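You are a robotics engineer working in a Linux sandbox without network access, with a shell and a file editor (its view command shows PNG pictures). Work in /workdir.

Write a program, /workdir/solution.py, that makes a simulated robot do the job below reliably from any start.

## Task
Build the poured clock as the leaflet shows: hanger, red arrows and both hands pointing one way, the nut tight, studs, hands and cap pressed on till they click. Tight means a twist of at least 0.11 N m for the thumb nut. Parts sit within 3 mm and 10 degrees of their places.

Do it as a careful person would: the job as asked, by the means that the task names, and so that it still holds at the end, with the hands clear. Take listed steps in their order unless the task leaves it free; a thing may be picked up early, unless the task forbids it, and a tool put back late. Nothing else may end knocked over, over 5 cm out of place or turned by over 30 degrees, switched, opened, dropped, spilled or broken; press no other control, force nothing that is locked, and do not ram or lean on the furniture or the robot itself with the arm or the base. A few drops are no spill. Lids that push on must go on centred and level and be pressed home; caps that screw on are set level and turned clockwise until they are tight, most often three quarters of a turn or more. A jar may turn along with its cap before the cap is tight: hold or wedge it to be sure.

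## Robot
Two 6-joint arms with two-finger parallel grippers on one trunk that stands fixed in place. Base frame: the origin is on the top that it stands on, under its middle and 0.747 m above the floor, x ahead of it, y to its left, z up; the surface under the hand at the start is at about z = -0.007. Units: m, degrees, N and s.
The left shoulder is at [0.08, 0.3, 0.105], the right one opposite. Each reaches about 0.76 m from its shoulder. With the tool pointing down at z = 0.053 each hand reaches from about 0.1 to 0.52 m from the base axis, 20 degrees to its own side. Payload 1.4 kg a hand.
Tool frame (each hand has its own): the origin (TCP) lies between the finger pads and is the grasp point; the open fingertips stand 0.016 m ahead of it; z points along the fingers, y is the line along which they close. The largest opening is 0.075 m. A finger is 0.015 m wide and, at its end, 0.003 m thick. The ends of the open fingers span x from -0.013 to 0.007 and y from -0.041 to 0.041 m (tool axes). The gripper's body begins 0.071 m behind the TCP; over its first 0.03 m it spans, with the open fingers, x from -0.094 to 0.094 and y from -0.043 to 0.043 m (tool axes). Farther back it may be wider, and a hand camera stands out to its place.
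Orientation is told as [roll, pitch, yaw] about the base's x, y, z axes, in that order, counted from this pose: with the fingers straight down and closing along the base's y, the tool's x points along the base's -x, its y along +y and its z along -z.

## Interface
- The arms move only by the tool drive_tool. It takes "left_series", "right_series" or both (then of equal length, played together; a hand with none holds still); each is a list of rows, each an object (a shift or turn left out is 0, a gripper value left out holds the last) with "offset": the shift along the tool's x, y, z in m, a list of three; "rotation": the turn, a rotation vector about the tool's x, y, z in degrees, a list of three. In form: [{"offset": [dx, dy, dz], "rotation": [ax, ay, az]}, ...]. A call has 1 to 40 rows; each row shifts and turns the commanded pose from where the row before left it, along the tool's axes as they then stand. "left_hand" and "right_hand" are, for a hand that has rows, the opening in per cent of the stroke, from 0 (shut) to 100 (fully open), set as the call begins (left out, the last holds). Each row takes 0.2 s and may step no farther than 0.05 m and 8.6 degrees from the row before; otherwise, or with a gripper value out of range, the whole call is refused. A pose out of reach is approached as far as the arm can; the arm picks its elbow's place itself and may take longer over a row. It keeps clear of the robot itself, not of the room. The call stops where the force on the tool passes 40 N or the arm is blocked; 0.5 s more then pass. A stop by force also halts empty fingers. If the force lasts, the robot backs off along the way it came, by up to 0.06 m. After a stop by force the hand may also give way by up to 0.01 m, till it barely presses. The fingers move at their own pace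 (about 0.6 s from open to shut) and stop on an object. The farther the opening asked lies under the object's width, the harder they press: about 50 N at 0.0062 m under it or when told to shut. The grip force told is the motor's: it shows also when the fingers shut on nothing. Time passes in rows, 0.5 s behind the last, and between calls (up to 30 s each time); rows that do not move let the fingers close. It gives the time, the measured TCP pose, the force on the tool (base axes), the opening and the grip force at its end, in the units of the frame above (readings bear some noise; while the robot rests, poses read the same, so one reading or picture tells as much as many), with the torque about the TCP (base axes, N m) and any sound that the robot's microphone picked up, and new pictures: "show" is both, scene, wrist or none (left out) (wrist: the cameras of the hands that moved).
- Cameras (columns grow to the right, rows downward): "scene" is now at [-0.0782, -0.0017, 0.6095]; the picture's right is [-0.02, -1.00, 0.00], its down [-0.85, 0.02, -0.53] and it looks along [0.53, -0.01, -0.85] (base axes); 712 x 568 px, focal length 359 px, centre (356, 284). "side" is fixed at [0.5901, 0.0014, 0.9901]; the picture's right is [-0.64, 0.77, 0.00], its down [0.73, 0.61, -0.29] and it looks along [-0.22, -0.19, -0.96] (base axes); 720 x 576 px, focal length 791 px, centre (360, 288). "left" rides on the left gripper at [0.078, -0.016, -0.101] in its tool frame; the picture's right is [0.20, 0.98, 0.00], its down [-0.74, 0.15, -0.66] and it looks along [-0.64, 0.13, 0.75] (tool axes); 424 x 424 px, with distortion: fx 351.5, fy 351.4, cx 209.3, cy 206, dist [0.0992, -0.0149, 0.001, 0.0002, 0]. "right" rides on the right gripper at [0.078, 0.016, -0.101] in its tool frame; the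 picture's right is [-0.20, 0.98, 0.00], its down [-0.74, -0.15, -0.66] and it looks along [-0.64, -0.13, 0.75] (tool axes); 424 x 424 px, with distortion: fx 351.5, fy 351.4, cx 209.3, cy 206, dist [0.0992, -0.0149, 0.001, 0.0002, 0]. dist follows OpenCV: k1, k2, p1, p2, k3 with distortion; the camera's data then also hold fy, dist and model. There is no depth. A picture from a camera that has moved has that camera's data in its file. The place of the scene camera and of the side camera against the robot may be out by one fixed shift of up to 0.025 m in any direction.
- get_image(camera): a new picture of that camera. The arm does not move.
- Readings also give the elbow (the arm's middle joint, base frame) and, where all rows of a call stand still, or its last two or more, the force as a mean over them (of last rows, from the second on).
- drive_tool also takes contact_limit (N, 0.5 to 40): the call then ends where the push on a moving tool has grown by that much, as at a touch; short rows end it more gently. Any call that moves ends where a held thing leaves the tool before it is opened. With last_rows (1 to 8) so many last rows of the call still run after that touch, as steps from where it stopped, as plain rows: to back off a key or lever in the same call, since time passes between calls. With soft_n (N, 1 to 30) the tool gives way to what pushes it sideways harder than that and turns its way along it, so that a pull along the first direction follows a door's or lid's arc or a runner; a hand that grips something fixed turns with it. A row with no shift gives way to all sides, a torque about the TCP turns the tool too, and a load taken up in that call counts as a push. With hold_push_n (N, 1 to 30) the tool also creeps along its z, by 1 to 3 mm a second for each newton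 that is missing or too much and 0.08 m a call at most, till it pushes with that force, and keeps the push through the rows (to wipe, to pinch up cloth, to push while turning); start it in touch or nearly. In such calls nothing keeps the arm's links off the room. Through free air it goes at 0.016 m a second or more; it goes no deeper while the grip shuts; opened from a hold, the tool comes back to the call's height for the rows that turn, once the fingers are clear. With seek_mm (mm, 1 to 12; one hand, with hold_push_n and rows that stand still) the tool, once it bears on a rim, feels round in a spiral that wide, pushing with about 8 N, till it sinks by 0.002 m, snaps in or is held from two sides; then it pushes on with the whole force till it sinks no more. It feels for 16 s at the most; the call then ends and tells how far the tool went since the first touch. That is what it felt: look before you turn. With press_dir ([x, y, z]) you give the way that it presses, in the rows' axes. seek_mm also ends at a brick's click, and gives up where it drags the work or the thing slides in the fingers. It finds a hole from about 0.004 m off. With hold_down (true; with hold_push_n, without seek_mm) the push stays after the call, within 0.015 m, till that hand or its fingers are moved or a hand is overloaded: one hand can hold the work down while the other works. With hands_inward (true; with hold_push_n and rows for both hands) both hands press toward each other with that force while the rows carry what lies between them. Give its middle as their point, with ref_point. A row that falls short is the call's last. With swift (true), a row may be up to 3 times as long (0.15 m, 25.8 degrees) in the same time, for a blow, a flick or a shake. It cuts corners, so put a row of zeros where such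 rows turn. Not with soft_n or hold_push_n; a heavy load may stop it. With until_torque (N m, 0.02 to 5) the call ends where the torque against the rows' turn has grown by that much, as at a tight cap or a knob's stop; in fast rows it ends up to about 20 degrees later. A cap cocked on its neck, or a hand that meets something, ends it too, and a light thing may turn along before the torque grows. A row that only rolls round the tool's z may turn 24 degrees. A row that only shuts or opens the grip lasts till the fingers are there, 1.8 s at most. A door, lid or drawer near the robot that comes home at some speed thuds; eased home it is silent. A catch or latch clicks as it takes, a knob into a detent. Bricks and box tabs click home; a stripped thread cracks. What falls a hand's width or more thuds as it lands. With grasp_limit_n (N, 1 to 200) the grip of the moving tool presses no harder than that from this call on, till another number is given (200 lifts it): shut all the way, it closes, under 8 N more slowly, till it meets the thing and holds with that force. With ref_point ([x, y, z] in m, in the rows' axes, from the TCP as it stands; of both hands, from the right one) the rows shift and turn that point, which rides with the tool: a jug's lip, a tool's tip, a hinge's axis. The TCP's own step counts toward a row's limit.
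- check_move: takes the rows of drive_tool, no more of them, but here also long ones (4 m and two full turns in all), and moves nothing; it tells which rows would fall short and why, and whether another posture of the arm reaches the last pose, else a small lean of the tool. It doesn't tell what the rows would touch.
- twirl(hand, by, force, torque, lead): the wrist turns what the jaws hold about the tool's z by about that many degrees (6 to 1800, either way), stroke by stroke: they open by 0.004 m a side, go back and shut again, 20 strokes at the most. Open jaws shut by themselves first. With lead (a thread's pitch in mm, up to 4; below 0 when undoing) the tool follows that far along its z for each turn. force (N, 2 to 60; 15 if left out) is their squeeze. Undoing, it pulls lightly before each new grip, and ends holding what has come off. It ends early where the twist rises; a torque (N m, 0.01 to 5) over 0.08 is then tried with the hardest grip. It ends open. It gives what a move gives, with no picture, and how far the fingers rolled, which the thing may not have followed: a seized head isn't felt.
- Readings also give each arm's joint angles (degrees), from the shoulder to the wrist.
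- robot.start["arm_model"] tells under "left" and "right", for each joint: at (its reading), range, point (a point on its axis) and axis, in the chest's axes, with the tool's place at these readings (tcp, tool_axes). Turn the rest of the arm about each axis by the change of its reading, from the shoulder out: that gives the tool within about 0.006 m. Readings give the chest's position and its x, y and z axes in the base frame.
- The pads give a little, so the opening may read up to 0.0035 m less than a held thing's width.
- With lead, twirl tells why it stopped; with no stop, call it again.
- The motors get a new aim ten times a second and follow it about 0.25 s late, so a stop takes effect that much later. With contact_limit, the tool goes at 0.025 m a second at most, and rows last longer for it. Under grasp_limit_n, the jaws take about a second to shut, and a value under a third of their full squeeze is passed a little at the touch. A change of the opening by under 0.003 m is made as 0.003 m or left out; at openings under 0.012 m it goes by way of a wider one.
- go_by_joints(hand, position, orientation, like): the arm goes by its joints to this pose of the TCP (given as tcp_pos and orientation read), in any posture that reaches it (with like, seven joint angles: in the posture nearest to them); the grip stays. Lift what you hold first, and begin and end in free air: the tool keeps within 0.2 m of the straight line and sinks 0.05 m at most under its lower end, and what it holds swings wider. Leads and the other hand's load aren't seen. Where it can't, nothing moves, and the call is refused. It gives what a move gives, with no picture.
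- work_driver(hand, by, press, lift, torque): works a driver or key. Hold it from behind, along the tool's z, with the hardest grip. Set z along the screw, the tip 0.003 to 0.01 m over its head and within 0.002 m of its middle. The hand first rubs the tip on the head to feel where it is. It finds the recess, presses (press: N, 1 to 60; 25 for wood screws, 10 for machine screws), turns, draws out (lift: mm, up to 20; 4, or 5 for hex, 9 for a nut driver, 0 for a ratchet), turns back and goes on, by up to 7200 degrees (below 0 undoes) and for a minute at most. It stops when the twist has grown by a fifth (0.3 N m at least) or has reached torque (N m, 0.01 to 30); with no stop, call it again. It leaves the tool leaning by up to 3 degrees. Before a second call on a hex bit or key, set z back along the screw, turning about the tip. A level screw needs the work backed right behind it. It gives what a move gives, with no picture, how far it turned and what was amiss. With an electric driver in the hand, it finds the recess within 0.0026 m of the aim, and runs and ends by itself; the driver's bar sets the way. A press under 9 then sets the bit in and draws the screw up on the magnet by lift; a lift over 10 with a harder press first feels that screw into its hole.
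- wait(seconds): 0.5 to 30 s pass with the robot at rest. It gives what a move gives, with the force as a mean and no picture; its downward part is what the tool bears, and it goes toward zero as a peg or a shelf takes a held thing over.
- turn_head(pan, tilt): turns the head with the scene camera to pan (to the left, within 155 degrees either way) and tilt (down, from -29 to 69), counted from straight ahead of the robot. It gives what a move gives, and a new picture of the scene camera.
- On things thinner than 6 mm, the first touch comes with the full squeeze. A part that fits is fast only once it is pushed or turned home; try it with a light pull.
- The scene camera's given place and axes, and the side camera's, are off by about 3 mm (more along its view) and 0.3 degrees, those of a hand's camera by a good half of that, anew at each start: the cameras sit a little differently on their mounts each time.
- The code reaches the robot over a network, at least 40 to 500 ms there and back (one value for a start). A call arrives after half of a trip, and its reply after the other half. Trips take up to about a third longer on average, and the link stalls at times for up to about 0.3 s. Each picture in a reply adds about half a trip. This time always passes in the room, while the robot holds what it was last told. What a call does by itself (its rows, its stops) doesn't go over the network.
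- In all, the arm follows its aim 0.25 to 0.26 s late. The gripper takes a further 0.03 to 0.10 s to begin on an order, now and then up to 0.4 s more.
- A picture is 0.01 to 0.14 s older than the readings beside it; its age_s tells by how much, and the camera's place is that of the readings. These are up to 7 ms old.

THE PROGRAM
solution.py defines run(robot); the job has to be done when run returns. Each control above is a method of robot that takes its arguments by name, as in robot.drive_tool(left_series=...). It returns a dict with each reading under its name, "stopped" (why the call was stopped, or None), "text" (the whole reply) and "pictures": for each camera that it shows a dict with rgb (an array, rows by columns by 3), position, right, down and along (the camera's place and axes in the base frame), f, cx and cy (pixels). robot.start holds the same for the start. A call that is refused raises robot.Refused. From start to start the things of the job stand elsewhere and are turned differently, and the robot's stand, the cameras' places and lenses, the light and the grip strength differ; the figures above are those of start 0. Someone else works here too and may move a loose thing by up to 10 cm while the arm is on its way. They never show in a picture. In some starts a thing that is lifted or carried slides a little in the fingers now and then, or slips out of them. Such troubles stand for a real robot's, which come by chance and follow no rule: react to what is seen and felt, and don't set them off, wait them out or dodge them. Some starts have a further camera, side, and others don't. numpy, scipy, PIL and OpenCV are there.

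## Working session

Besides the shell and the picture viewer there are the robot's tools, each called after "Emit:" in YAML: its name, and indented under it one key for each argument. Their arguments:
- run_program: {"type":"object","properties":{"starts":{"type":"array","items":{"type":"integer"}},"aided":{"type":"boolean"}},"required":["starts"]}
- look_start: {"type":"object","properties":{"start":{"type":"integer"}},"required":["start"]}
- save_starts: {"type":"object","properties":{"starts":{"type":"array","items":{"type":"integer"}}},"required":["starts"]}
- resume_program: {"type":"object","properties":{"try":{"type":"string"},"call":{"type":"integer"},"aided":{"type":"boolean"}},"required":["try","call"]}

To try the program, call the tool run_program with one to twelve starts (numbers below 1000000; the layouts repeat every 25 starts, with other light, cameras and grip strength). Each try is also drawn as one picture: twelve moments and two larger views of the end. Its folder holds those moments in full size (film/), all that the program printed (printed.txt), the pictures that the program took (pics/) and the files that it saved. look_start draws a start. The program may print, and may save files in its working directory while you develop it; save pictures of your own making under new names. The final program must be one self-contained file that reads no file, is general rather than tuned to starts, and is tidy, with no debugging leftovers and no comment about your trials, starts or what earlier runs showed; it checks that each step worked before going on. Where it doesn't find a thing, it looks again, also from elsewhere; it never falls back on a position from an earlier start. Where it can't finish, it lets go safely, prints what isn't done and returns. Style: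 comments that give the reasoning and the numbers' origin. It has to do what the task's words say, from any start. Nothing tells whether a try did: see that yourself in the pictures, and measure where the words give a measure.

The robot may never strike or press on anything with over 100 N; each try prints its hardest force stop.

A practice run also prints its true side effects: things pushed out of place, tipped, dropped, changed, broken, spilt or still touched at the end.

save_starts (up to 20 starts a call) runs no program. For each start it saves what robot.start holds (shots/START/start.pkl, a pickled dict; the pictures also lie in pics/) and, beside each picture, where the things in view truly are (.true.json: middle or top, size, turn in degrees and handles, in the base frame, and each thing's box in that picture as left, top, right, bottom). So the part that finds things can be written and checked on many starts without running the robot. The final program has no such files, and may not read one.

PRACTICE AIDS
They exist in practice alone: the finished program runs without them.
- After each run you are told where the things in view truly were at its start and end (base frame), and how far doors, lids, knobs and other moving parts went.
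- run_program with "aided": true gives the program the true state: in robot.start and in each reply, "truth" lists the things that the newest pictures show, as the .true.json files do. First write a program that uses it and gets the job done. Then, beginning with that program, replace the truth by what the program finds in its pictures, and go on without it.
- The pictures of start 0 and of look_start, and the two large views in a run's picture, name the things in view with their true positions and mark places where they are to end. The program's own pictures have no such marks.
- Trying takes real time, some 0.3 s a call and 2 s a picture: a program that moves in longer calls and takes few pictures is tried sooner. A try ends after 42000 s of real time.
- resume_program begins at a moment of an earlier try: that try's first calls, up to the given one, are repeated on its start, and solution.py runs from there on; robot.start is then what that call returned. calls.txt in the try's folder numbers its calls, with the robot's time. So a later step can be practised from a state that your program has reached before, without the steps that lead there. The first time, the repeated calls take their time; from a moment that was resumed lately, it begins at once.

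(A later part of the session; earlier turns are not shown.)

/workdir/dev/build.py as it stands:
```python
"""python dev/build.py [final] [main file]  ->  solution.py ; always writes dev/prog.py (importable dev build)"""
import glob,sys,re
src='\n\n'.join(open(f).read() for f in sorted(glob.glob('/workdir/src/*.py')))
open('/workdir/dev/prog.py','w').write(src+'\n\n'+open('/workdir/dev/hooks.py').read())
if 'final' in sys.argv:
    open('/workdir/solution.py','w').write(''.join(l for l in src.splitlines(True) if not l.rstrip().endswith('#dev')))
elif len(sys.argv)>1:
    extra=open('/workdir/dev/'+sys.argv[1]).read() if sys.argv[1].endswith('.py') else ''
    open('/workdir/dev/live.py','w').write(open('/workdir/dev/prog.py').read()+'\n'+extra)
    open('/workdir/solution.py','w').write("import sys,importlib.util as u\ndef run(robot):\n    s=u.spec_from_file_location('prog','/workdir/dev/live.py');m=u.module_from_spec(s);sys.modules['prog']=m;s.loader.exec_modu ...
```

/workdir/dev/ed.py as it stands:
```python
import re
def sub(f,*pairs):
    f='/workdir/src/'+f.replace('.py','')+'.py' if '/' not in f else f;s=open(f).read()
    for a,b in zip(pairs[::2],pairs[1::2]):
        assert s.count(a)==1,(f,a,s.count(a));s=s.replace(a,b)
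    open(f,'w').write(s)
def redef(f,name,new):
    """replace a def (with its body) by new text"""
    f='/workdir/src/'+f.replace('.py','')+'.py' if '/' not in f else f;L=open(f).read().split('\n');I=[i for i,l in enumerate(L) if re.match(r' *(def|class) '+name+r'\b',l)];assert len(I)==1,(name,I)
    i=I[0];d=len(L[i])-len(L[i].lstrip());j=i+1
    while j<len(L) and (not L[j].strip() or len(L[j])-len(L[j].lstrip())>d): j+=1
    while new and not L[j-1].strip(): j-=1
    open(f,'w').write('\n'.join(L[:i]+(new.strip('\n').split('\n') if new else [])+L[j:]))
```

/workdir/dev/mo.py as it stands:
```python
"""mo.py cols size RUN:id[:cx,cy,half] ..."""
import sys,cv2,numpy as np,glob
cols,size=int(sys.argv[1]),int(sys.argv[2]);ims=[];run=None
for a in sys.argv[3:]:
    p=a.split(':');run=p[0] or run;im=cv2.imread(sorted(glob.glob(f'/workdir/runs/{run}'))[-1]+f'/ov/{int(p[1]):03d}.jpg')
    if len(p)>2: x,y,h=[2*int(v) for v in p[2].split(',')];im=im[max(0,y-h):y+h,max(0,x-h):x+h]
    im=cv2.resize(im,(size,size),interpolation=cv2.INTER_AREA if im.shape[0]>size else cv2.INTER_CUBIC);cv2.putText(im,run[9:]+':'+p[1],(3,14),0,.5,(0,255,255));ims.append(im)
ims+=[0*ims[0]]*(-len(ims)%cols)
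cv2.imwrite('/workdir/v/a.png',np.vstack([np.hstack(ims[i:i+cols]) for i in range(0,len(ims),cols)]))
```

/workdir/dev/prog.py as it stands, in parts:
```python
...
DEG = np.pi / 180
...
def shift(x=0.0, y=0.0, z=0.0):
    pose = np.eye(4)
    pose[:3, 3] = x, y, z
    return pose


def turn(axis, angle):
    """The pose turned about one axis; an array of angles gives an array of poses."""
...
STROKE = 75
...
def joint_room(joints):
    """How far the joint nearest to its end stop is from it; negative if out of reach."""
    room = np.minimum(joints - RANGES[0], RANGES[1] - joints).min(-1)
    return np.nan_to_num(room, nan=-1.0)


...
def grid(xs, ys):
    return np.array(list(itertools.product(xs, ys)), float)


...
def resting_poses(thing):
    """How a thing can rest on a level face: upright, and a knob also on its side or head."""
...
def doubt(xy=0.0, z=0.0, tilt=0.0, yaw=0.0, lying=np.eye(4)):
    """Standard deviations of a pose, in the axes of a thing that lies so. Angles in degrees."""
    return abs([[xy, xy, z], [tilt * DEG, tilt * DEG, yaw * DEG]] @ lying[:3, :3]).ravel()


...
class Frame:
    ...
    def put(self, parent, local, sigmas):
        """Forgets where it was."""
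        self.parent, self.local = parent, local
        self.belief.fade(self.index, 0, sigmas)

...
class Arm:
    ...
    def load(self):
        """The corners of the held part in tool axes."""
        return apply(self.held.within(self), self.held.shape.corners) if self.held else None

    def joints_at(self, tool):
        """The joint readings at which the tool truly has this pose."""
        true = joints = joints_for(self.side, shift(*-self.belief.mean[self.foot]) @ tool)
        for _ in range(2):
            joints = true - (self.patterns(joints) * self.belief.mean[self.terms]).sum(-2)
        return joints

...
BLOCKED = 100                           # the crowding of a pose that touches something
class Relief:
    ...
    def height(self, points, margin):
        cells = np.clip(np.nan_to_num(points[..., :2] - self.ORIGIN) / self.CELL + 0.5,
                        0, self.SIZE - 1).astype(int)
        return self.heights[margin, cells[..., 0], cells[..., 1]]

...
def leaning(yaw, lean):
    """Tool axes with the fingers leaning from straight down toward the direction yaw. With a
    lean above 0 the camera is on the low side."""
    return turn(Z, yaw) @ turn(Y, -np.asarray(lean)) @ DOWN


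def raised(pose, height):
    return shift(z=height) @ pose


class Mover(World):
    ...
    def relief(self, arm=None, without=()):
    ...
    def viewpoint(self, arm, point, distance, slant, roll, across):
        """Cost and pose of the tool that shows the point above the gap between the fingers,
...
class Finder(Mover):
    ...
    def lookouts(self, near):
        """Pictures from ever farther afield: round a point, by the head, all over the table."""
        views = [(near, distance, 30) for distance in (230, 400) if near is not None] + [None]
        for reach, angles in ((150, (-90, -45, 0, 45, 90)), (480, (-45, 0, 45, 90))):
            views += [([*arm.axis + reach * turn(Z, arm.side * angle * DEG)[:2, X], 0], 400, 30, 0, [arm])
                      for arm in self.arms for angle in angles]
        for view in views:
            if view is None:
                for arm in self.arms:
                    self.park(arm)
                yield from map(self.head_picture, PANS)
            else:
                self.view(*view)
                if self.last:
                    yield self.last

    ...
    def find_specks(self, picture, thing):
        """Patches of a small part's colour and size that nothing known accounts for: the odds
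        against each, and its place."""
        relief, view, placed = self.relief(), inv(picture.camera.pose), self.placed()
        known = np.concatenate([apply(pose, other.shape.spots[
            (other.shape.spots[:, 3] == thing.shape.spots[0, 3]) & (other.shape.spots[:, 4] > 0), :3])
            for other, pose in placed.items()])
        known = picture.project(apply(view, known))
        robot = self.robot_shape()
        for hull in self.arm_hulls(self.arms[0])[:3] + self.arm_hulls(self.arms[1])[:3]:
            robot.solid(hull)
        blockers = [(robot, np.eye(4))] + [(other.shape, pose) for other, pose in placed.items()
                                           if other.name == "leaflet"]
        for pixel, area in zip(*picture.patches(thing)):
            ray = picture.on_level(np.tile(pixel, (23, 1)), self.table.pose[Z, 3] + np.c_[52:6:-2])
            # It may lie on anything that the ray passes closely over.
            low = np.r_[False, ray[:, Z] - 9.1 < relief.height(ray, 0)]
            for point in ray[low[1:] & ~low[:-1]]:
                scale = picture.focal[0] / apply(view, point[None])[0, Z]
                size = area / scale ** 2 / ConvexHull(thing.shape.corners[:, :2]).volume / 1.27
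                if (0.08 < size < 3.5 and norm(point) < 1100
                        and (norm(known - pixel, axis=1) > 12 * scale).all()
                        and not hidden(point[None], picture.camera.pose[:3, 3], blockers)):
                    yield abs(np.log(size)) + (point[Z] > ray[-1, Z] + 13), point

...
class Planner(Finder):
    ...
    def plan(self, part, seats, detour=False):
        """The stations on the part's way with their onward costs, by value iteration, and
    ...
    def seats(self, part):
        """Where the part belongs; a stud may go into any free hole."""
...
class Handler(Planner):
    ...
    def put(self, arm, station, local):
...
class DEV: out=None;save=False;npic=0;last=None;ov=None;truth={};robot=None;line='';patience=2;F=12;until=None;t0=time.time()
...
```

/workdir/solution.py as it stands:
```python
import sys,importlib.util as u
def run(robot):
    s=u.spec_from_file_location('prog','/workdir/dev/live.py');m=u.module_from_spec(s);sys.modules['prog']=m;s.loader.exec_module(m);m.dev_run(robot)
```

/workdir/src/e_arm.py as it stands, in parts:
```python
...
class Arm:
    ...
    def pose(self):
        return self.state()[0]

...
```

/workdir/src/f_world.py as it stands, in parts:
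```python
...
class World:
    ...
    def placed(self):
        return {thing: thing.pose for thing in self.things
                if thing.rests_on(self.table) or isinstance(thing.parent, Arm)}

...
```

```bash
cd /workdir/dev; awk '/trouble call 795/{f=1} f' ../runs/052_start15/log.txt | grep -v "check\|route" | cut -c1-170 | tail -42
```

```text
  c829 l 10r at [191.1 287.4 114.2] lag [-4.2 -1.3 -0.8] F [1. 0. 0.] op 74.9 {'left_hand': 100.0}  
   p254: 
  c833 l 6r at [130.9 394.5 109.1] lag [-3.6 -1.1 -0.7] F [ 1. -0.  1.] op 74.9 {'left_hand': 100.0}  
   p255: 
  c835 l 10r at [279.  301.6 390.7] lag [-3.2 -0.2  0.5] F [-2.  1. -4.] op 74.9   
  c846 r 15r at [  41.5 -188.2  109.8] lag [-0.6  2.3 -1.3] F [0. 1. 2.] op 74.5 {'right_hand': 100.0}  
   p256:  puck(51 0.73 0.9 m2.3) puck(50 0.92 0.9 m2.0)*
  c849 r 8r at [ 142.  -202.5  112.9] lag [0.3 1.3 1.3] F [ 0. -1. -2.] op 74.5 {'right_hand': 100.0}  
   p257:  hold(100 0.99 0.8 m0.7) dial(71 1.00 0.7 m1.3)
  c852 r 10r at [ 186.9 -287.1  112.4] lag [0.1 0.8 0.9] F [-0.  0.  0.] op 74.5 {'right_hand': 100.0}  
   p258:  boar(39 1.00 0.5 m2.1) cap(30 1.00 0.7 m0.3)
  c855 r 8r at [ 155.9 -380.4  112.2] lag [ 1.1 -1.   1.3] F [ 0.  1. -1.] op 74.5 {'right_hand': 100.0}  
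   p259: 
  c858 r 10r at [  74.6 -427.5  111.9] lag [-0.7  0.2  1.5] F [ 0. -0. -0.] op 74.5 {'right_hand': 100.0}  
   p260: 
  c861 r 17r at [ 273.8 -295.6  394.5] lag [-0.3  1.9  1.6] F [1. 1. 2.] op 74.5   
  c863 l 11r at [264.5  92.8 199.5] lag [-2.7 -1.4 -3.7] F [ 0.  1. -1.] op 74.9 {'left_hand': 100.0}  
   p261:  boar(227 0.91 0.9 m1.1) dial(192 0.87 0.7 m0.8) hold(150 0.89 0.7 m0.5) puck(31 1.00 0.9 m1.3) thum!(30 0.83 0.1 m0.1) thum!(30 0.83 0.1 m0.2) minu(29 0.93 0.3 
  c866 l 13r at [370.1 216.3 200.6] lag [-0.1  1.1 -2.4] F [-1. -0. -1.] op 74.9 {'left_hand': 100.0}  
   p262: 
  c873 l 7r at [277.8 300.3 395.2] lag [-4.8  1.8 -1.8] F [ 0. -1. -4.] op 74.9   
  c875 r 11r at [262.3 -94.  196. ] lag [ 0.2  2.1 -0.1] F [-0. -0.  2.] op 74.5 {'right_hand': 100.0}  
   p263:  dial(134 0.86 0.8 m0.4) hold!(71 0.68 0.4 m1.2) hold(70 0.70 0.4 m1.1) puck(64 0.95 1.0 m0.9) stud(26 1.00 0.5 m0.3)
  c878 r 10r at [ 352.2 -278.9  197.7] lag [ 0.5 -1.9  1. ] F [-1.  0. -2.] op 74.5 {'right_hand': 100.0}  
   p264:  boar(479 0.95 0.9 m2.0) dial(159 0.91 1.0 m0.8) hold(92 0.85 0.6 m1.8) thum(69 0.88 0.8 m0.8) minu(49 0.90 0.8 m0.1) hour(35 0.89 0.8 m0.4) stud(24 1.00 0.4 m0.
  c880 r 13r at [ 679.2 -348.    67.2] lag [ 2.1 -2.4 -4.6] F [0. 0. 1.] op 74.5 {'right_hand': 100.0}  
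   p265:  boar(146 0.88 0.8 m1.0) minu(132 0.85 1.0 m2.4) hour(80 0.97 0.7 m1.3) stud!(26 0.57 0.6 m4.3) stud!(24 0.58 0.5 m2.6) stud!(24 0.58 0.6 m3.2) stud!(27 0.52 0.3
  c882 r 4r at [ 697.  -359.5   37.5] lag [ 1.8 -2.4 10.4] F [-1. -0.  0.] op 74.5 {'right_hand': 100.0}  
   p266:  boar(182 0.71 0.7 m0.5) boar(180 0.71 0.7 m0.5) minu(103 0.74 0.9 m1.6) minu(104 0.85 0.9 m1.1)* hour(39 0.74 0.8 m0.9) hour(40 0.90 0.8 m0.6)* stud!(29 0.24 0.
   TRUE stud [ 738. -355.    5.] z [-1. 12.] yaw -109.0 tilt 0 | est [ 721.6 -354.     8.7] yaw -101.7 tilt 89.9
  c884 r 5r at [ 679.5 -344.9   44.5] lag [-0.9  0.3  6.2] F [ 3. -0.  1.] op 74.5 {'right_hand': 100.0}  
   p267:  boar(157 0.69 0.8 m0.9) boar(157 0.71 0.6 m1.4) minu(125 0.94 0.8 m1.2) hour(77 0.97 0.5 m1.7) stud!(20 0.70 0.1 m4.6) stud(18 1.00 -0.1 m2.0)=2.15 stud(18 0.78
   TRUE stud [ 738. -355.    5.] z [-1. 12.] yaw -109.0 tilt 0 | est [ 720.8 -352.     8.9] yaw 92.1 tilt 90.2
plan stud left lean 40 way 0 tip 0 cost inf pick inf 19 stations
TROUBLE no hand can take the stud
== trouble call 885 real 357s cpu 35s
  c886 r 3r at [ 679.3 -346.6   47.5] lag [-0.8 -1.1  1.6] F [4. 0. 0.] op 74.5 {'right_hand': 100.0}  
  c887 r 11r at [ 680.4 -347.   109.2] lag [-1.2 -1.2 -2.2] F [-2.  0. -1.] op 74.5   
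  c888 r 3r at [ 680.7 -347.   110.4] lag [-1.5 -0.8 -1.8] F [-2. -0.  0.] op 74.5 {'right_hand': 100.0}  
  c889 r 11r at [ 668.2 -346.6  169.2] lag [-0.6 -0.8  0.1] F [-0.  0. -0.] op 74.5   
  c891 r 14r at [ 272.6 -293.2  397.5] lag [-1.8 -0.4 -2.3] F [ 1. -1.  3.] op 74.5   
end 891 calls 267 pictures real 365s cpu 35s
```

View /workdir/runs/052_start15/film.png

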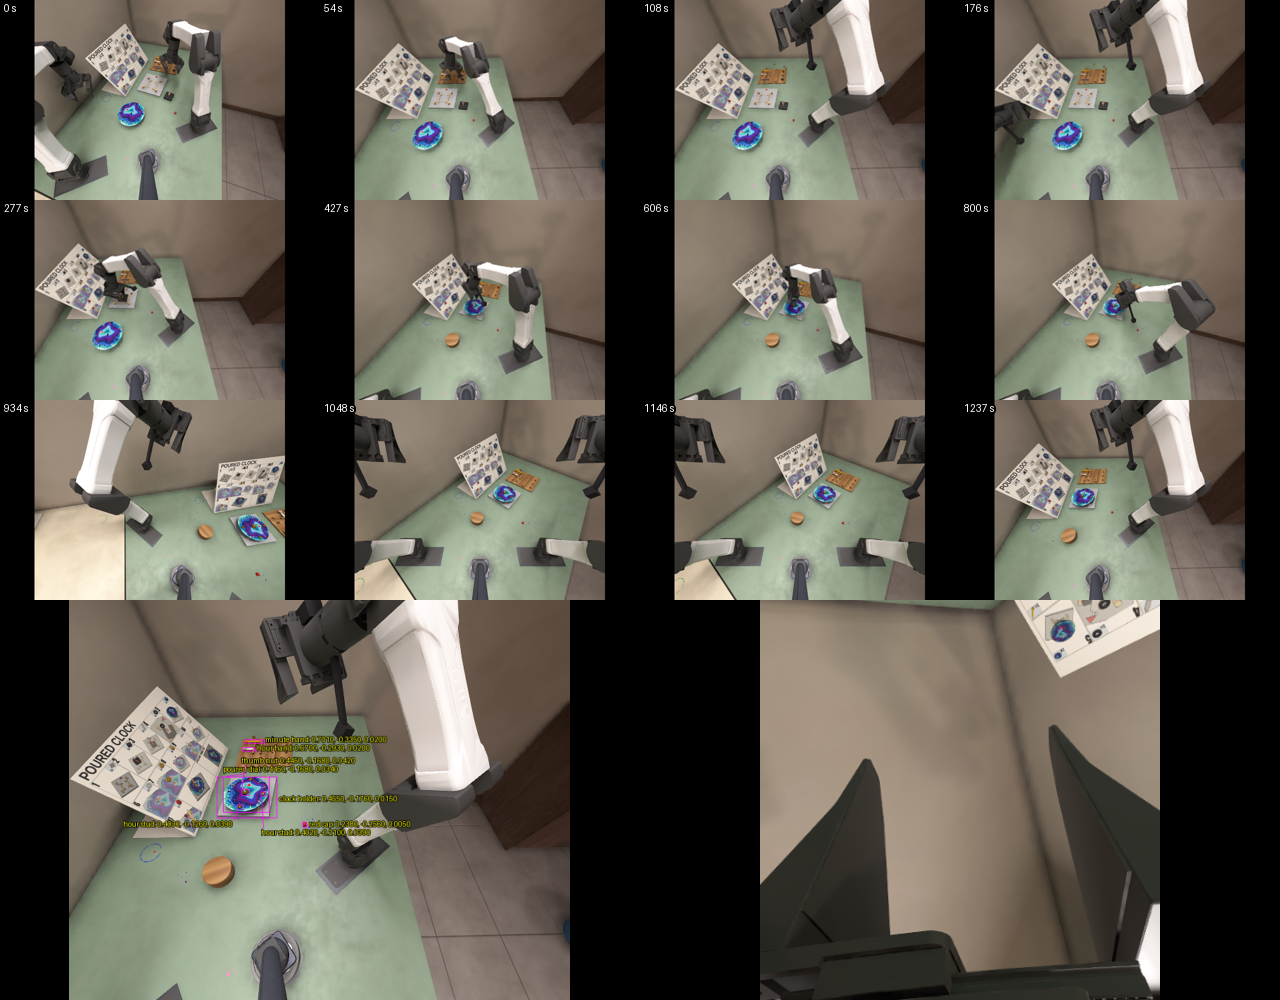

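```bash
cd /workdir/dev; ./E mo.py 2 600 052_start15:264 :265 :266 :267
```

```text
(no output)
```

View /workdir/v/a.png

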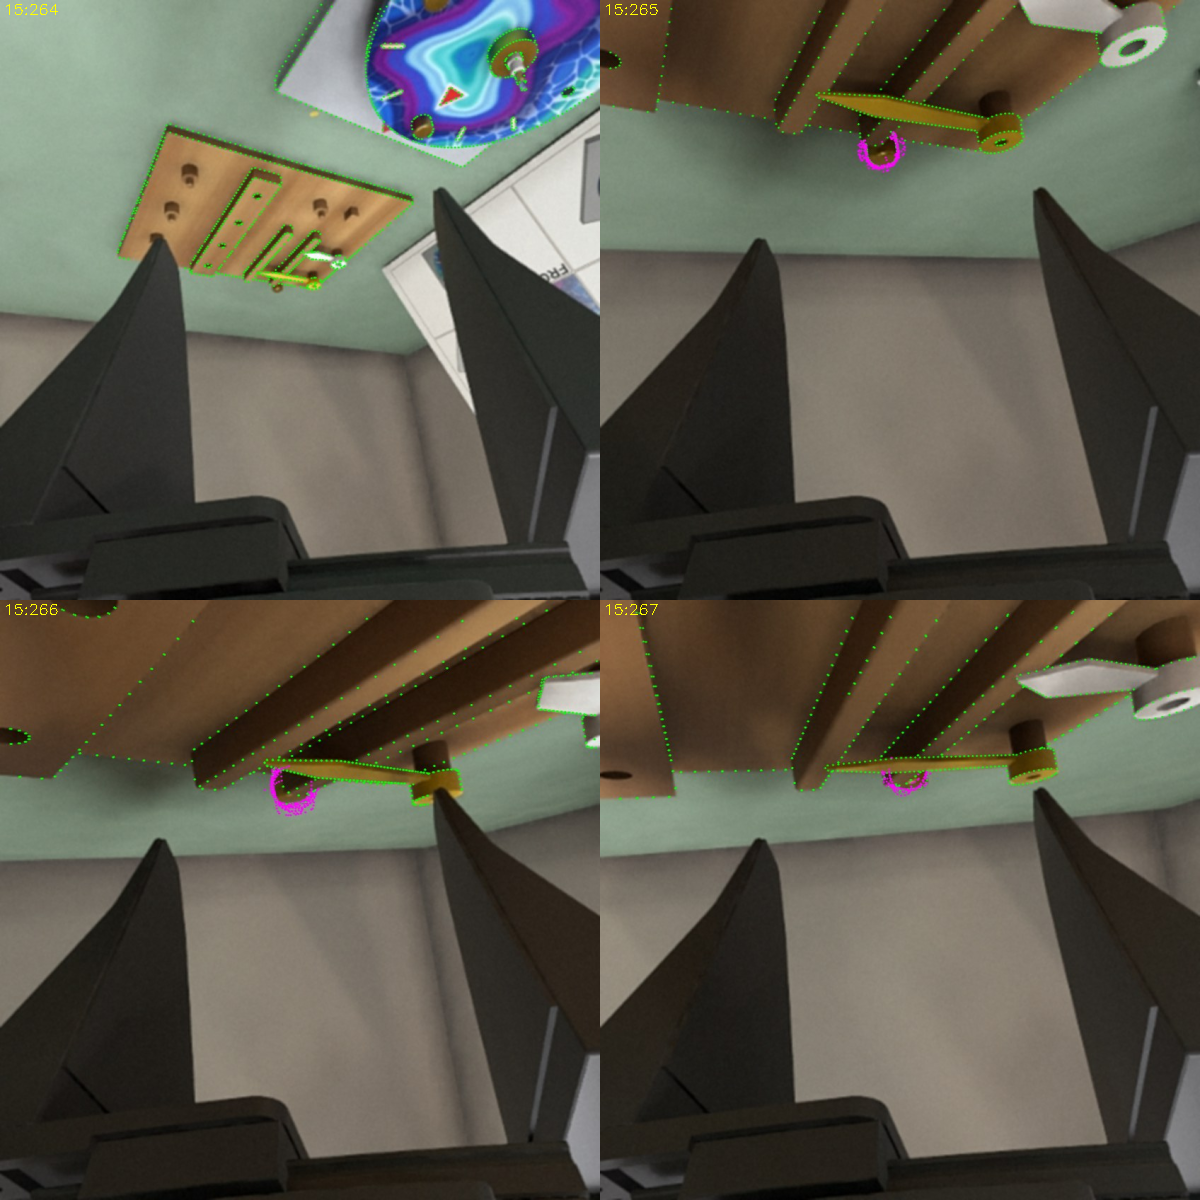

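```bash
cd /workdir/dev; ./E <<'X'
from ed import *
sub('h_search','''            # It may lie on anything that the ray passes closely over.
            low = np.r_[False, ray[:, Z] - 9.1 < relief.height(ray, 0)]
            for point in ray[low[1:] & ~low[:-1]]:''','''            # It may lie on anything that the ray passes closely over, or on the table behind.
            ground = relief.height(ray, 0)
            likely = np.diff(ray[:, Z] - 9.1 < ground, prepend=0) > 0
            likely[-1] = ground[-1] < self.table.pose[Z, 3] + 1
            for point in ray[likely]:''',
'> 12 * scale).all()','> 6 * scale + 3).all()',
'yield abs(np.log(size)) + (point[Z] > ray[-1, Z] + 13), point','yield abs(np.log(size)) + min((point - ray[-1])[Z] / 16, 1), point',
'''        views = [(near, distance, 30) for distance in (230, 400) if near is not None] + [None]
''','''        views = [(near, distance, 30) for distance in (230, 400) if near is not None] + [None]
        views += [(thing.middle * (1 + 60 / norm(thing.middle)), 250, 20)       # hidden from the head
                  for thing in self.placed() if thing.name in BIG and thing.root is thing]
''')
X
sed -n 1,75p ../src/f_world.py; grep -n "def root" -A12 ../src/*.py | head -30
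```

```text
# ------------------------------------------------------------------ the table and what is on it

class World:
    """Keeps track of the things by the cameras."""

    def __init__(self, robot):
        self.robot = robot
        self.belief = belief = Belief()
        self.random = np.random.default_rng(0)
        self.arms = [Arm(robot, belief, name) for name in ("left", "right")]
        self.table = Frame(belief, None, shift(z=-5), doubt(z=4))
        # The head camera is out by one shift of up to 25 mm, and sits loosely on its mount.
        self.head = Frame(belief, Frame(belief, None, np.eye(4), doubt(10, 10)), np.eye(4),
                          doubt(2, 4, 0.25, 0.25))
        self.things = []
        self.reference = {}

    def new(self, name):
        self.things.append(Thing(self.belief, name, SHAPES[name]))
        return self.things[-1]

    def placed(self):
        return {thing: thing.pose for thing in self.things
                if thing.rests_on(self.table) or isinstance(thing.parent, Arm)}

    def picture(self, arm=None, data=None):
        """A picture of an arm's camera or of the head's, with the robot masked out."""
        name = arm.name if arm else "scene"
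        data = data or self.robot.get_image(camera=name)["pictures"][name]
        seen = self.reference.setdefault(name, [])
        if (colour := table_colour(data["rgb"])) is not None:
            seen.append(colour)
        reference = np.median(seen, 0) if seen else np.array([-0.08, -0.18, 4.8])
        if arm:
            picture = Picture(data, arm.camera, reference)
            picture.clear[345:] = 0             # the gripper's body fills these rows
            hulls = apply(inv(arm.camera.within(arm)), finger_hulls(arm.opening, 1))
        else:
            head = copy.copy(self.head)         # shares the unknowns, keeps this picture's pose
            head.local = shift(*np.multiply(data["position"], 1000))
            head.local[:3, :3] = Rotation.from_matrix(np.transpose(
                [data["right"], data["down"], data["along"]])).as_matrix()
            picture = Picture(data, head, reference)
            hulls = [apply(inv(head.pose), hull) for each in self.arms
                     for hull in self.arm_hulls(each)]
        for hull in hulls:
            picture.fill(picture.clear, hull, 0)
        return picture

    @staticmethod
    def arm_hulls(arm):
        links = link_poses(arm.side, arm.true_joints)
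        half = max(43, arm.opening / 2 + 28)
        boxes = [(0, (-35, 50), (-40, 40), (-90, 30)), (1, (-30, 30), (-35, 35), (0, 295)),
                 (2, (-85, -30), (-30, 30), (-10, 260)), (3, (-100, 35), (-38, 38), (-30, 105)),
                 (6, (-75, -13), (-31, 31), (-195, -85)), (6, (-90, 7), (-half, half), (-88, -50))]
        return [apply(links[k], np.array(list(itertools.product(*spans)))) for k, *spans in boxes]

    def fit(self, picture, thing, span=99):
        """Fits one thing near where it is believed to be. Gives how well it fits, or 0 if it
        is not seen there; the belief changes only with a good fit."""
        belief = self.belief
        mean, cov, blockers = belief.mean, belief.cov, self.placed()
        outline = Outline(picture, thing, blockers)
        if (count := len(outline.edges)) < 16:
            return 0
        riders = (Outline(picture, other, blockers) for other in blockers if other.rests_on(thing))
        change = rough_fit(outline, riders, self.random, span)
        if np.any(change):
            belief.mean = mean + change
            outline = Outline(picture, thing, self.placed())
        merit = 0
        if len(outline.edges) >= 16:
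            share = fine_fit(outline, mean) * min(1, 1.15 * len(outline.edges) / count)
            colour = outline.colour_share()
../src/c_belief.py:105:    def root(self):
../src/c_belief.py-106-        """The lowest thing of the pile that this one is part of."""
../src/c_belief.py-107-        return self.parent.root if isinstance(self.parent, Thing) else self
../src/c_belief.py-108-
../src/c_belief.py-109-    def rests_on(self, other):
../src/c_belief.py-110-        parent = self.parent
../src/c_belief.py-111-        return parent is other or isinstance(parent, Thing) and parent.rests_on(other)
```

```bash
cd /workdir/dev; python build.py run; echo "052_start15 589" > resume.txt
```

```text
(no output)
```

Emit:
resume_program:
  try: "052_start15"
  call: 589
  aided: true

```text
start 15: the program ran to its end; ended at 1254 s after 313 calls; force stops 0; side effects: none; picture: runs/053_start15/film.png
truly, at the start (base frame, m): clock holder middle [0.455, -0.176, 0.015], turned -131.0 degrees; clock movement middle [0.313, -0.241, 0.027], turned -136.0 degrees; steel hanger middle [0.608, -0.267, 0.017], turned -38.0 degrees; rubber washer middle [0.522, -0.377, 0.018], turned -128.0 degrees; poured dial middle [0.26, 0.018, 0.036], turned -64.0 degrees; steel washer middle [0.562, -0.408, 0.017], turned -128.0 degrees; thumb nut middle [0.601, -0.438, 0.021], turned -128.0 degrees; hour stud middle [0.752, -0.44, 0.005], turned -51.0 degrees; hour stud middle [0.625, -0.486, 0.013], turned 173.0 degrees; hour stud middle [0.738, -0.355, 0.005], turned -109.0 degrees; hour hand middle [0.67, -0.293, 0.02], turned 142.0 degrees; minute hand middle [0.701, -0.335, 0.02], turned 142.0 degrees; red cap middle [0.187, -0.229, 0.005], turned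 -34.0 degrees; parts board middle [0.622, -0.347, 0.011], turned -38.0 degrees; wooden puck middle [0.26, 0.018, 0.016], turned -104.0 degrees; leaflet middle [0.641, -0.028, 0.131], turned -39.0 degrees
truly, at the end (base frame, m): clock holder middle [0.455, -0.176, 0.015], turned -131.0 degrees; clock movement middle [0.445, -0.168, 0.039], turned -132.0 degrees; poured dial middle [0.445, -0.168, 0.034], turned -136.0 degrees; thumb nut middle [0.445, -0.168, 0.042], turned -105.0 degrees; hour stud middle [0.403, -0.126, 0.039], turned -76.0 degrees; hour stud middle [0.402, -0.21, 0.039], turned -152.0 degrees; hour stud middle [0.738, -0.355, 0.005], turned -109.0 degrees; hour hand middle [0.67, -0.293, 0.02], turned 142.0 degrees; minute hand middle [0.701, -0.335, 0.02], turned 142.0 degrees; red cap middle [0.238, -0.256, 0.005], turned -33.0 degrees
the stud is nowhere to be seen
the stud is nowhere to be seen
the stud is nowhere to be seen
Stopping: the stud could not be put in its place.
Not done: stud, hour hand, minute hand, cap
```

```bash
cd /workdir/dev; grep -v "check\|route" ../runs/053_start15/log.txt | sed 's/lag.*//' | cut -c1-150 | head -40 | tail -28
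```

```text
  c606 r 7r at [ 575.  -430.    63.3] 
   p203:  boar(253 0.96 0.9 m1.2) minu!(40 0.68 0.9 m0.9) minu(41 0.71 0.9 m0.5)
  c608 r 7r at [ 568.7 -279.    57.5] 
   p204:  boar(374 0.92 0.9 m0.8) minu(82 0.80 0.9 m0.5) minu(83 0.88 0.9 m0.7) hour(80 0.79 0.4 m0.2) hour(76 0.88 0.4 m0.3)
  c610 r 4r at [ 599.6 -314.4   58.9] 
   p205:  boar(305 0.94 0.9 m1.2) minu(108 0.69 1.0 m0.6) minu(107 0.70 1.0 m0.3) hour!(67 0.76 0.1 m1.2) hour(62 0.87 0.1 m0.7)
  c612 r 5r at [ 545.7 -399.8   58.2] 
   p206:  boar(300 0.90 0.9 m1.4)
  c614 r 9r at [ 453.7 -197.6  124. ] 
   p207:  boar(234 0.93 0.9 m0.8) dial(170 0.94 0.9 m1.4) thum(88 0.93 0.9 m1.1) hold(72 0.81 0.8 m2.0) hold(72 0.93 0.8 m1.6)* move(37 0.86 0.5 m3.2)
  c616 r 17r at [459.  -91.7  66.1] 
   p208:  dial(199 0.98 0.9 m1.7) hold(144 0.62 0.8 m2.1) hold(147 0.75 0.8 m0.9)* thum(75 0.88 0.9 m2.1) move!(38 0.68 0.5 m0.8) move(38 0.82 0.5 m0.
  c618 r 18r at [ 434.8 -108.6   93.7] 
   p209:  dial(143 0.95 0.9 m2.1) thum(89 0.90 0.9 m1.1) hold(57 0.91 0.7 m0.5) move(40 0.93 0.5 m0.8) stud(41 0.98 0.8 m1.3) stud(23 0.96 0.7 m0.8) b
  c620 r 11r at [ 593.6 -353.1  100.1] 
   p210:  boar(318 0.92 0.9 m0.9) hour(94 0.82 0.8 m1.3) hour(96 0.89 0.9 m0.6) minu(100 0.69 0.9 m1.0) minu(98 0.80 0.9 m1.0)*
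  c622 r 6r at [ 685.5 -330.8   50.6] 
   p211:  minu(126 0.91 0.9 m2.3) boar(120 0.71 0.6 m1.8) boar(118 0.73 0.6 m1.7) hour!(112 0.64 0.4 m2.0) hour(111 0.96 0.4 m1.1)*
  c624 r 5r at [ 697.5 -352.9   50.9] 
   p212:  boar(140 0.69 0.8 m0.9) boar(139 0.70 0.8 m0.5) minu(124 0.97 0.9 m1.6) hour(39 0.95 0.7 m2.0) stud!(19 0.80 0.1 m7.6) stud!(17 0.42 0.1 m3.
  c626 r 3r at [ 677.  -349.1   56.9] 
   p213:  boar(174 0.74 0.5 m0.4) boar(173 0.76 0.5 m0.6) minu(126 0.96 1.0 m0.9) hour(92 0.97 0.6 m1.2)
  c629 r 16r at [ 273.2 -297.   395.8] 
  c638 l 15r at [ 44.6 187.3 110.1] 
   p214:  puck(31 0.77 0.5 m2.7) puck(32 0.78 0.8 m2.7)
  c641 l 8r at [144.9 200.4 112.5] 
   p215:  puck(32 0.75 0.5 m1.4) puck!(32 0.66 0.5 m0.9)
  c644 l 10r at [191.1 285.9 114.3] 
```

```bash
cd /workdir/dev; ./E mo.py 3 420 053_start15:203 :204 :205 :210 :211 :212; sed -n 75,200p ../src/f_world.py; grep -n "def patches" -A24 ../src/d_vision.py
```

```text
            colour = outline.colour_share()
            # Clutter puts an edge under a third of the points by chance, and under more of few.
            needed = 0.65 + 1.3 / np.sqrt(len(outline.edges))
            held = isinstance(thing.parent, Arm)        # then it is there, whatever is behind it
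            merit = share + 0.3 * min(max(colour, 0.5) if held else colour, 0.6)
            merit *= merit > needed - 0.05 * held
            log_fit(picture, outline, share, colour, merit, mean, cov)  #dev
        if not merit:
            belief.mean, belief.cov = mean, cov
        return merit

    def give_leeway(self, thing):
        """Allows for a thing having been nudged, or having slid in the fingers, unnoticed."""
        yaw = 0 if thing.name in ROUND else 6
        if isinstance(thing.parent, Arm):       # it pivots between the pads, and slides up or down
            thing.loosen([0.5, 0.2, 0.5, 2 * DEG, 6 * DEG, 2 * DEG], thing.parent.pose @ shift(z=12))
            thing.loosen(doubt(0, 2 * (thing.name != "dial"), 0, yaw * thing.name.endswith("hand")),
                         upright(thing.pose))
        elif thing.parent is self.table or thing.name in KNOBS and thing.parent.name == "board":
            thing.loosen(doubt(3, 0, 0, yaw / 2, thing.local))
        else:
            thing.loosen(doubt(0.4, 0, 0, yaw))

    def track(self, picture, thing, edges):
        """Fits a thing where it is believed to be. Unless that fits well, it is also tried
        within its leeway, and left there if that fits clearly better."""
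        belief = self.belief
        before = belief.mean, belief.cov
        merit = self.fit(picture, thing)
        edge_on = thing.name == "dial" and thing.parent is picture.camera.parent
        if merit < 1 and edges > 30 and not edge_on:
            first, (belief.mean, belief.cov) = (belief.mean, belief.cov), before
            self.give_leeway(thing)
            least = 0 if isinstance(thing.parent, Arm) else 0.8 + 1.3 / np.sqrt(edges)
            if self.fit(picture, thing) > max(merit + 0.1, least):
                DEV.line += "*"  #dev
                return True
            belief.mean, belief.cov = first
        return merit > 0

    def observe(self, picture, names=SHAPES.keys() - {"leaflet"}):
        """Fits the things in the picture, the biggest first. Gives those it saw."""
        log_picture(self, picture)  #dev
        blockers = self.placed()
        sizes = {thing: len(Outline(picture, thing, blockers).edges)
                 for thing in blockers if thing.name in names}
        return {thing for thing in sorted(sizes, key=sizes.get, reverse=True)
                if sizes[thing] >= 16 and self.track(picture, thing, sizes[thing])}

    def spots_of(self, thing):
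        """The colour spots of a thing and, with less weight, of what lies on it."""
        return np.concatenate([
            np.c_[apply(part.within(thing), part.shape.spots[:, :3]),
                  part.shape.spots[:, 3:] * [1, 1 if part is thing else 0.25]]
            for part in self.things if part is thing or part.rests_on(thing)])

    def guesses(self, picture, thing, z):
        """Upright poses at the height z whose colours suit the picture, the best first."""
        spots = self.spots_of(thing)
        size = norm(thing.shape.corners[:, :2], axis=1).max()
        view = inv(picture.camera.pose)
        scale = picture.focal[0] / (picture.camera.pose[2, 3] - z) / 1.3      # pixels a mm
        stride = int(np.clip(size * scale / 5, 2, 16))
        blur = 1 if stride < 3 else 2 if stride < 8 else 4
        places = picture.on_level(grid(*(np.arange(4, n - 4, stride) for n in picture.size)), z)
        places = twist(np.pad(places[norm(places, axis=1) < 1100], [(0, 0), (0, 3)]))
        turns = turn(Z, np.arange(0, 360, 5) * DEG)
        merit = np.max([picture.colour_match(view @ places @ each, spots, blur)
                        for each in turns[::9]], 0)
        poses = places[np.argsort(-merit)[:60]] @ turns[:, None]
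        for step in (0.12, 0.05, 0.02, 0):          # each turn finds its own best place
            merit = picture.colour_match(view @ poses, spots, blur if step > 0.03 else 1)
            best = poses[np.arange(len(turns)), merit.argmax(1)]
            nudges = grid(range(-2, 3), range(-2, 3)) * step * min(size, 100)
            poses = twist(np.pad(nudges, [(0, 0), (0, 4)])) @ best[:, None]
        merit = merit.max(1)
        peaks = np.flatnonzero(merit >= np.max([np.roll(merit, k) for k in range(-4, 5)], 0))
        return [best[k] for k in peaks[np.argsort(-merit[peaks])][:4] if merit[k] > 0.25]

    def try_poses(self, picture, thing, choices, favours=0.0):
        """Keeps the (parent, local pose, doubt) that fits the picture best, if any does.
        Gives the merit of each, 0 where it does not fit."""
        before = thing.parent, thing.local, self.belief.mean, self.belief.cov
        merits, result = np.zeros(len(choices)), before
        for k, (choice, favour) in enumerate(zip(choices, merits + favours)):
            self.belief.mean, self.belief.cov = before[2:]
            thing.put(*choice)
            if merit := self.fit(picture, thing, 5):
                merit += favour + (picture.cover(thing) / 100 if thing.name in KNOBS else 1.6 *
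                                   picture.colour_match(thing.within(picture.camera),
                                                        self.spots_of(thing), 0))
                DEV.line += f"={merit:.2f}"  #dev
            if merit > merits.max():
                result = *choice[:2], self.belief.mean, self.belief.cov
            merits[k] = merit
        thing.parent, thing.local, self.belief.mean, self.belief.cov = result
        return merits

    def find(self, picture, thing):
        """Looks all over the picture for a thing that stands on the table or on the puck."""
        log_picture(self, picture)  #dev
        floor = self.table.pose
        z = floor[2, 3] + (35.2 if thing.name == "dial" else 0)
        sigmas = doubt(40, 2, 1, 15) if thing.name == "leaflet" else doubt(40, 0.1, 0.1, 15)
        choices = [(self.table, inv(floor) @ pose, sigmas) for pose in self.guesses(picture, thing, z)]
        return (self.try_poses(picture, thing, choices) > 0).any()

    def read_arrow(self, picture, thing):
        """Outlines repeat as a thing turns; a close picture of its red arrow settles its turn."""
        if thing.name not in ("dial", "movement"):
            return True
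        arrow = thing.shape.spots[thing.shape.spots[:, 3] == RED]
        angles = np.arange(0, 360, 3 if thing.name == "dial" else 90) * DEG
        merit = picture.colour_match(thing.within(picture.camera) @ turn(Z, angles), arrow, 1)
        if merit.max() < 0.4 * arrow[:, 4].sum():
            return False
        if merit[0] < 0.8 * merit.max():
            thing.hand_over(thing.parent, turn(Z, angles[merit.argmax()]))
            thing.loosen(doubt(0.5, 0, 0, 3))
            return bool(self.fit(picture, thing))
        return True
64:    def patches(self, thing):
65-        """Centres and areas of the patches that have the thing's colour."""
66-        member = self.layers[0][..., int(thing.shape.spots[0, 3])] * self.clear
67-        _, labels, _, centres = cv2.connectedComponentsWithStats(
68-            cv2.morphologyEx(np.uint8(member > 0.3), cv2.MORPH_CLOSE, np.ones((3, 3))))
69-        areas = np.bincount(labels.ravel(), member.ravel())
70-        keep = np.flatnonzero(areas[1:] > 1.5) + 1
71-        return centres[keep], areas[keep]
72-
73-    def project(self, points):
74-        """Pixels of points in camera axes; those behind it land far outside."""
75-        flat = points[..., :2] / np.maximum(points[..., 2:], 1e-3)
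76-        r2 = np.minimum((flat ** 2).sum(-1, keepdims=True), 2)
77-        k1, k2, p1, p2, _ = self.lens
78-        skew = np.clip(2 * flat @ [[p2], [p1]], -0.1, 0.1)
79-        return (flat * (1 + k1 * r2 + k2 * r2 ** 2 + skew) + r2 * [p2, p1]) * self.focal + self.centre
80-
81-    def on_level(self, pixels, z):
82-        """Where the pixels' rays meet a level plane, in base axes."""
83-        flat = cv2.undistortPoints(((pixels - self.centre) / self.focal)[:, None], np.eye(3),
84-                                   self.lens)[:, 0]
85-        pose = self.camera.pose
86-        rays = np.c_[flat, np.ones(len(flat))] @ pose[:3, :3].T
87-        return pose[:3, 3] + rays * ((z - pose[2, 3]) / np.minimum(rays[:, 2:], -1e-3))
88-
```

View /workdir/v/a.png

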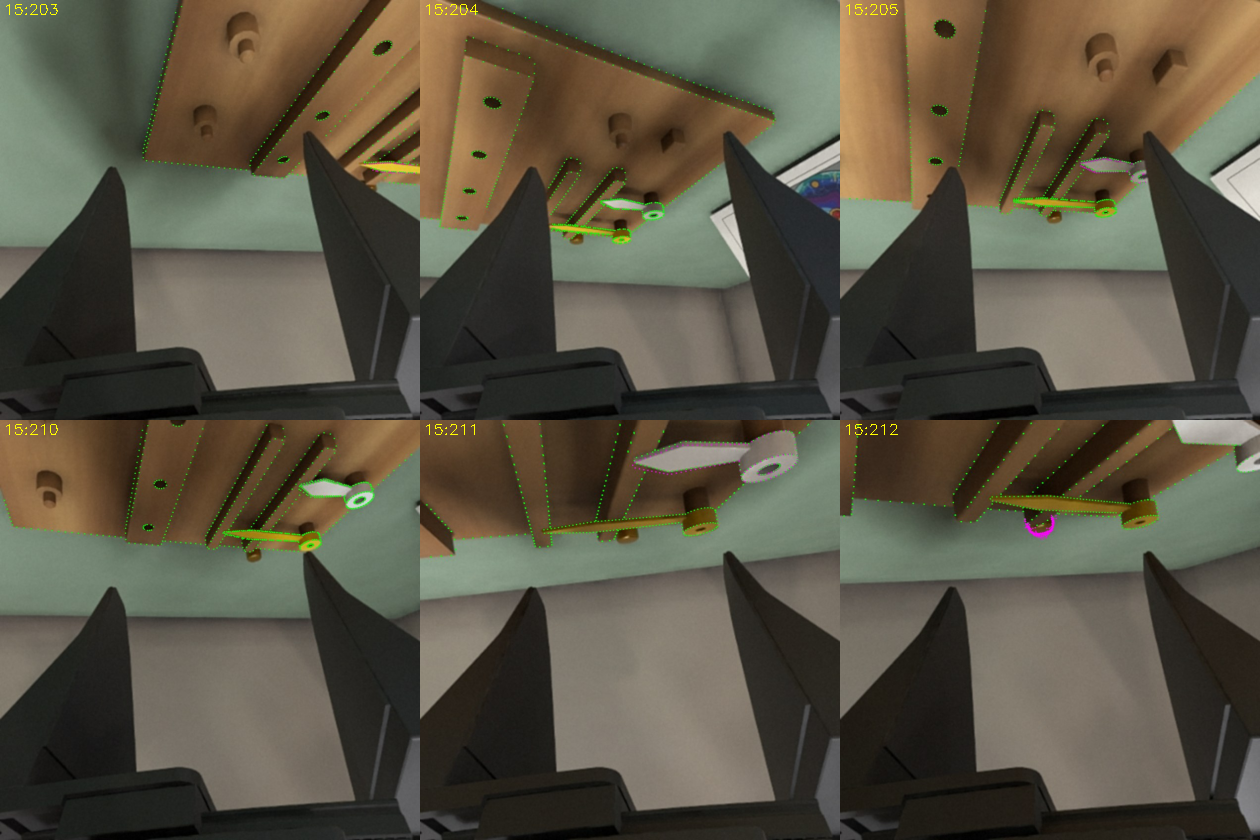

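```bash
cd /workdir/dev; cat ck.py; ./E <<'X'
from ed import *
redef('g_motion','viewpoint','''    def viewpoint(self, arm, point, distance, slant, roll, across):
        """Cost and pose of the tool that shows the point above the gap between the fingers,
        seen at about that slant from straight above, with the wrist rolled about so far, and
        with the line of sight square to the direction across."""
        sight = (arm.camera.local @ [0, -0.25 * distance, 0.97 * distance, 1])[:3]
        yaws, leans = grid(np.arange(0, 360, 10), np.arange(-25, 56, 8)).T * DEG
        # At the end of its reach, the hand can look down steeply only when it lies on its side.
        tools = leaning(yaws, leans) @ turn(Z, np.c_[[0, -90, 90]] * DEG)
        tools = shift(*point) @ tools.reshape(-1, 4, 4) @ shift(*-sight)
        joints = arm.joints_at(tools)
        fine = joint_room(joints) > 2 * DEG
        if not fine.any():
            return np.inf, None
        tools, joints = tools[fine], joints[fine]
        # The arm may not be calibrated yet, so it must also be clear 20 mm lower down.
        relief = self.relief(arm)
        crowding = relief.crowding(arm, raised(tools, -20), STROKE, arm.load)
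        sights = ((tools @ arm.camera.local)[:, :3, 3] - point) / distance
        if distance < 200:              # a small thing must be seen down to its foot
            rays = point + sights[:, None] * np.c_[12:120:3] - [0, 0, 6]
            crowding += 3 * (rays[..., Z] < relief.height(rays, 0)).any(1)
        cost = (np.where(crowding >= BLOCKED, np.inf, 0.3 * crowding) + 0.5 * abs(joints[:, 4])
                + 2 * abs(np.arccos(sights[:, Z].clip(-1, 1)) - slant * DEG) + 0.5 * abs(tools[:, Z, Y])
                + 0.5 * abs(joints[:, 5] - roll * DEG) + 6 * (sights @ across) ** 2)
        return cost.min(), tools[cost.argmin()]
''')
X
python build.py; ./E <<'X'
from ck import *
import time
j=load('052_start15',589)
j=j[0] if isinstance(j,tuple) else j
for p in ([740.5,-353,3],[754,-438,3],[600,-300,3],[450,-300,3],[300,-400,3]):
  p=np.array(p,float)
  for d,s,r in ((170,25,0),(140,65,60),(270,35,0)):
    t=time.time();c,T=j.viewpoint(j.arms[1],p,d,s,r,(0,0,0));a=j.arms[1]
    cam=(T@a.camera.local)[:3,3]-p
    print(p,d,s,r,'cost %.2f slant %.0f az %.0f'%(c,np.degrees(np.arccos(cam[2]/norm(cam))),np.degrees(np.arctan2(cam[1],cam[0]))),(a.joints_at(T)/DEG).round(),'%.2f'%T[2,1],'%.2fs'%(time.time()-t))
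s=j.studs[3];print([x.parent is not None for x in j.studs])
s.put(j.table,shift(740.5,-353,0)@resting_poses(s)[0],doubt(1))
j.arms[1].allows=lambda q:True;j.make_way_for=lambda a:0
import prog,sys;prog.DEV.out=sys.stdout
j.plan(s,j.seats(s))
X
```

```text
import sys,pickle,glob
sys.path.insert(0,'/workdir/dev')
from prog import *
import prog
class NoRobot:
    Refused=KeyError
    def check_move(s,**a): return {'text':'every'}
DEV.robot=NoRobot();DEV.out=sys.stdout
def rundir(g): return sorted(glob.glob('/workdir/runs/'+g))[-1]
def load(g,n):
    job=pickle.load(open(f'{rundir(g)}/ck/{n}.pkl','rb'))[0]
    upgrade(job)
    return job
def moves(g):
    out=[];f=open(rundir(g)+'/moves.pkl','rb')
    while True:
        try: out.append(pickle.load(f))
        except EOFError: return {m['n']:m for m in out}
def pic(g,i):
    job,arm,data=pickle.load(open(f'{rundir(g)}/ov/{i:03d}.pkl','rb'))
    upgrade(job)
    return job,arm,data
[ 740.5 -353.     3. ] 170 25 0 cost inf slant 73 az 175 [-4. 61. 41. 32. -1. -7.] 0.00 0.03s
[ 740.5 -353.     3. ] 140 65 60 cost inf slant 81 az 175 [-4. 61. 48. 17. -1. -6.] 0.00 0.03s
[ 740.5 -353.     3. ] 270 35 0 cost 1.11 slant 65 az 174 [-4. 41. 62. 38. -0. -7.] 0.00 0.03s
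[ 754. -438.    3.] 170 25 0 cost inf slant 81 az 175 [-13.  61.  48.  18.  -8. -11.] 0.00 0.03s
[ 754. -438.    3.] 140 65 60 cost inf slant 57 az -149 [ -7.  65.  46.  24.  -2. -98.] -0.73 0.03s
[ 754. -438.    3.] 270 35 0 cost 1.11 slant 65 az 164 [-9. 49. 48. 44.  3. -3.] 0.00 0.03s
[ 600. -300.    3.] 170 25 0 cost 1.03 slant 26 az 72 [ -3.  58.  35.  81.   5. 103.] 0.12 0.04s
[ 600. -300.    3.] 140 65 60 cost inf slant 49 az 173 [ 1. 57. 40. 60.  3. -3.] 0.00 0.04s
[ 600. -300.    3.] 270 35 0 cost 0.26 slant 41 az 172 [ 2. 45. 40. 81.  3. -2.] 0.00 0.03s
[ 450. -300.    3.] 170 25 0 cost 0.06 slant 26 az 168 [ 1. 41. 66. 76.  3. -3.] 0.00 0.04s
[ 450. -300.    3.] 140 65 60 cost 1.57 slant 65 az -136 [ -8.  16. 111.  31. -30. -55.] 0.00 0.04s
[ 450. -300.    3.] 270 35 0 cost 0.10 slant 33 az 171 [ 3. 17. 81. 76.  3. -1.] 0.00 0.04s
[ 300. -400.    3.] 170 25 0 cost 0.07 slant 26 az 138 [-22.  11. 109.  62.   3.   3.] 0.00 0.05s
[ 300. -400.    3.] 140 65 60 cost 0.69 slant 65 az 104 [ -7. -13. 141.  32.  37.  52.] 0.00 0.05s
[ 300. -400.    3.] 270 35 0 cost 0.12 slant 33 az 151 [-19. -12. 111.  74.   3.  -3.] 0.00 0.04s
[True, True, True, False]
plan stud right lean 48 way 35 tip 6 cost 11.5 pick 8.1 1 stations
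```

```bash
cd /workdir/dev; ./E <<'X'
from ck import *
j=load('052_start15',589);arm=j.arms[1];relief=j.relief(arm)
for p in ([740.5,-353,3],[754,-438,3]):
  point=np.array(p,float)
  for up,distance in itertools.product((0.25,0.42),(140,170,200,240,320)):
    sight = (arm.camera.local @ [0, -up * distance, np.sqrt(1-up*up) * distance, 1])[:3]
    yaws, leans = grid(np.arange(0, 360, 10), np.arange(-25, 80, 8)).T * DEG
    out=''
    for spin in (0,60,90,115):
        tools = leaning(yaws, leans) @ turn(Z, np.c_[[-spin, spin]] * DEG)
        tools = shift(*point) @ tools.reshape(-1, 4, 4) @ shift(*-sight)
        q=arm.joints_at(tools);fine=joint_room(q)>2*DEG;tools=tools[fine];q=q[fine]
        if not len(tools): out+='   -';continue
        ok=relief.crowding(arm, raised(tools, -20), STROKE)<BLOCKED
        s=np.degrees(np.arccos(((tools @ arm.camera.local)[:, 2, 3] - point[2]) / distance))
        out+=' %3.0f'%s[ok].min() if ok.any() else '   x'
    print(p,up,distance,out)
X
```

```text
[740.5, -353, 3] 0.25 140    x   x   x   x
[740.5, -353, 3] 0.25 170    x   x   x   x
[740.5, -353, 3] 0.25 200   73  53  50  25
[740.5, -353, 3] 0.25 240   65  53  41  30
[740.5, -353, 3] 0.25 320   57  52  41  30
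[740.5, -353, 3] 0.42 140    x   x   x   x
[740.5, -353, 3] 0.42 170   71   x   x   x
[740.5, -353, 3] 0.42 200   63  46  32  25
[740.5, -353, 3] 0.42 240   63  46  32  25
[740.5, -353, 3] 0.42 320   55  46  32  25
[754, -438, 3] 0.25 140    x   x   x   x
[754, -438, 3] 0.25 170    x   x   x   x
[754, -438, 3] 0.25 200   73   x  41  30
[754, -438, 3] 0.25 240   65  53  41  30
[754, -438, 3] 0.25 320   65  53  41  30
[754, -438, 3] 0.42 140    x   x   x   x
[754, -438, 3] 0.42 170   71  59   x   x
[754, -438, 3] 0.42 200   71  54  39  32
[754, -438, 3] 0.42 240   63  46  39  32
[754, -438, 3] 0.42 320   55  46  39  32
```

```bash
cd /workdir/dev; ./E <<'X'
from ed import *
sub('g_motion','np.c_[[0, -90, 90]]','np.c_[[0, -112, 112]]',' + 0.5 * abs(tools[:, Z, Y])','','if distance < 200: ','if distance < 260: ','crowding += 3 * (rays','crowding += 5 * (rays',
'the hand can look down steeply only when it lies on its side','the hand looks down steeply only when it is rolled over')
X
python build.py run; echo "052_start15 589" > resume.txt
```

```text
(no output)
```

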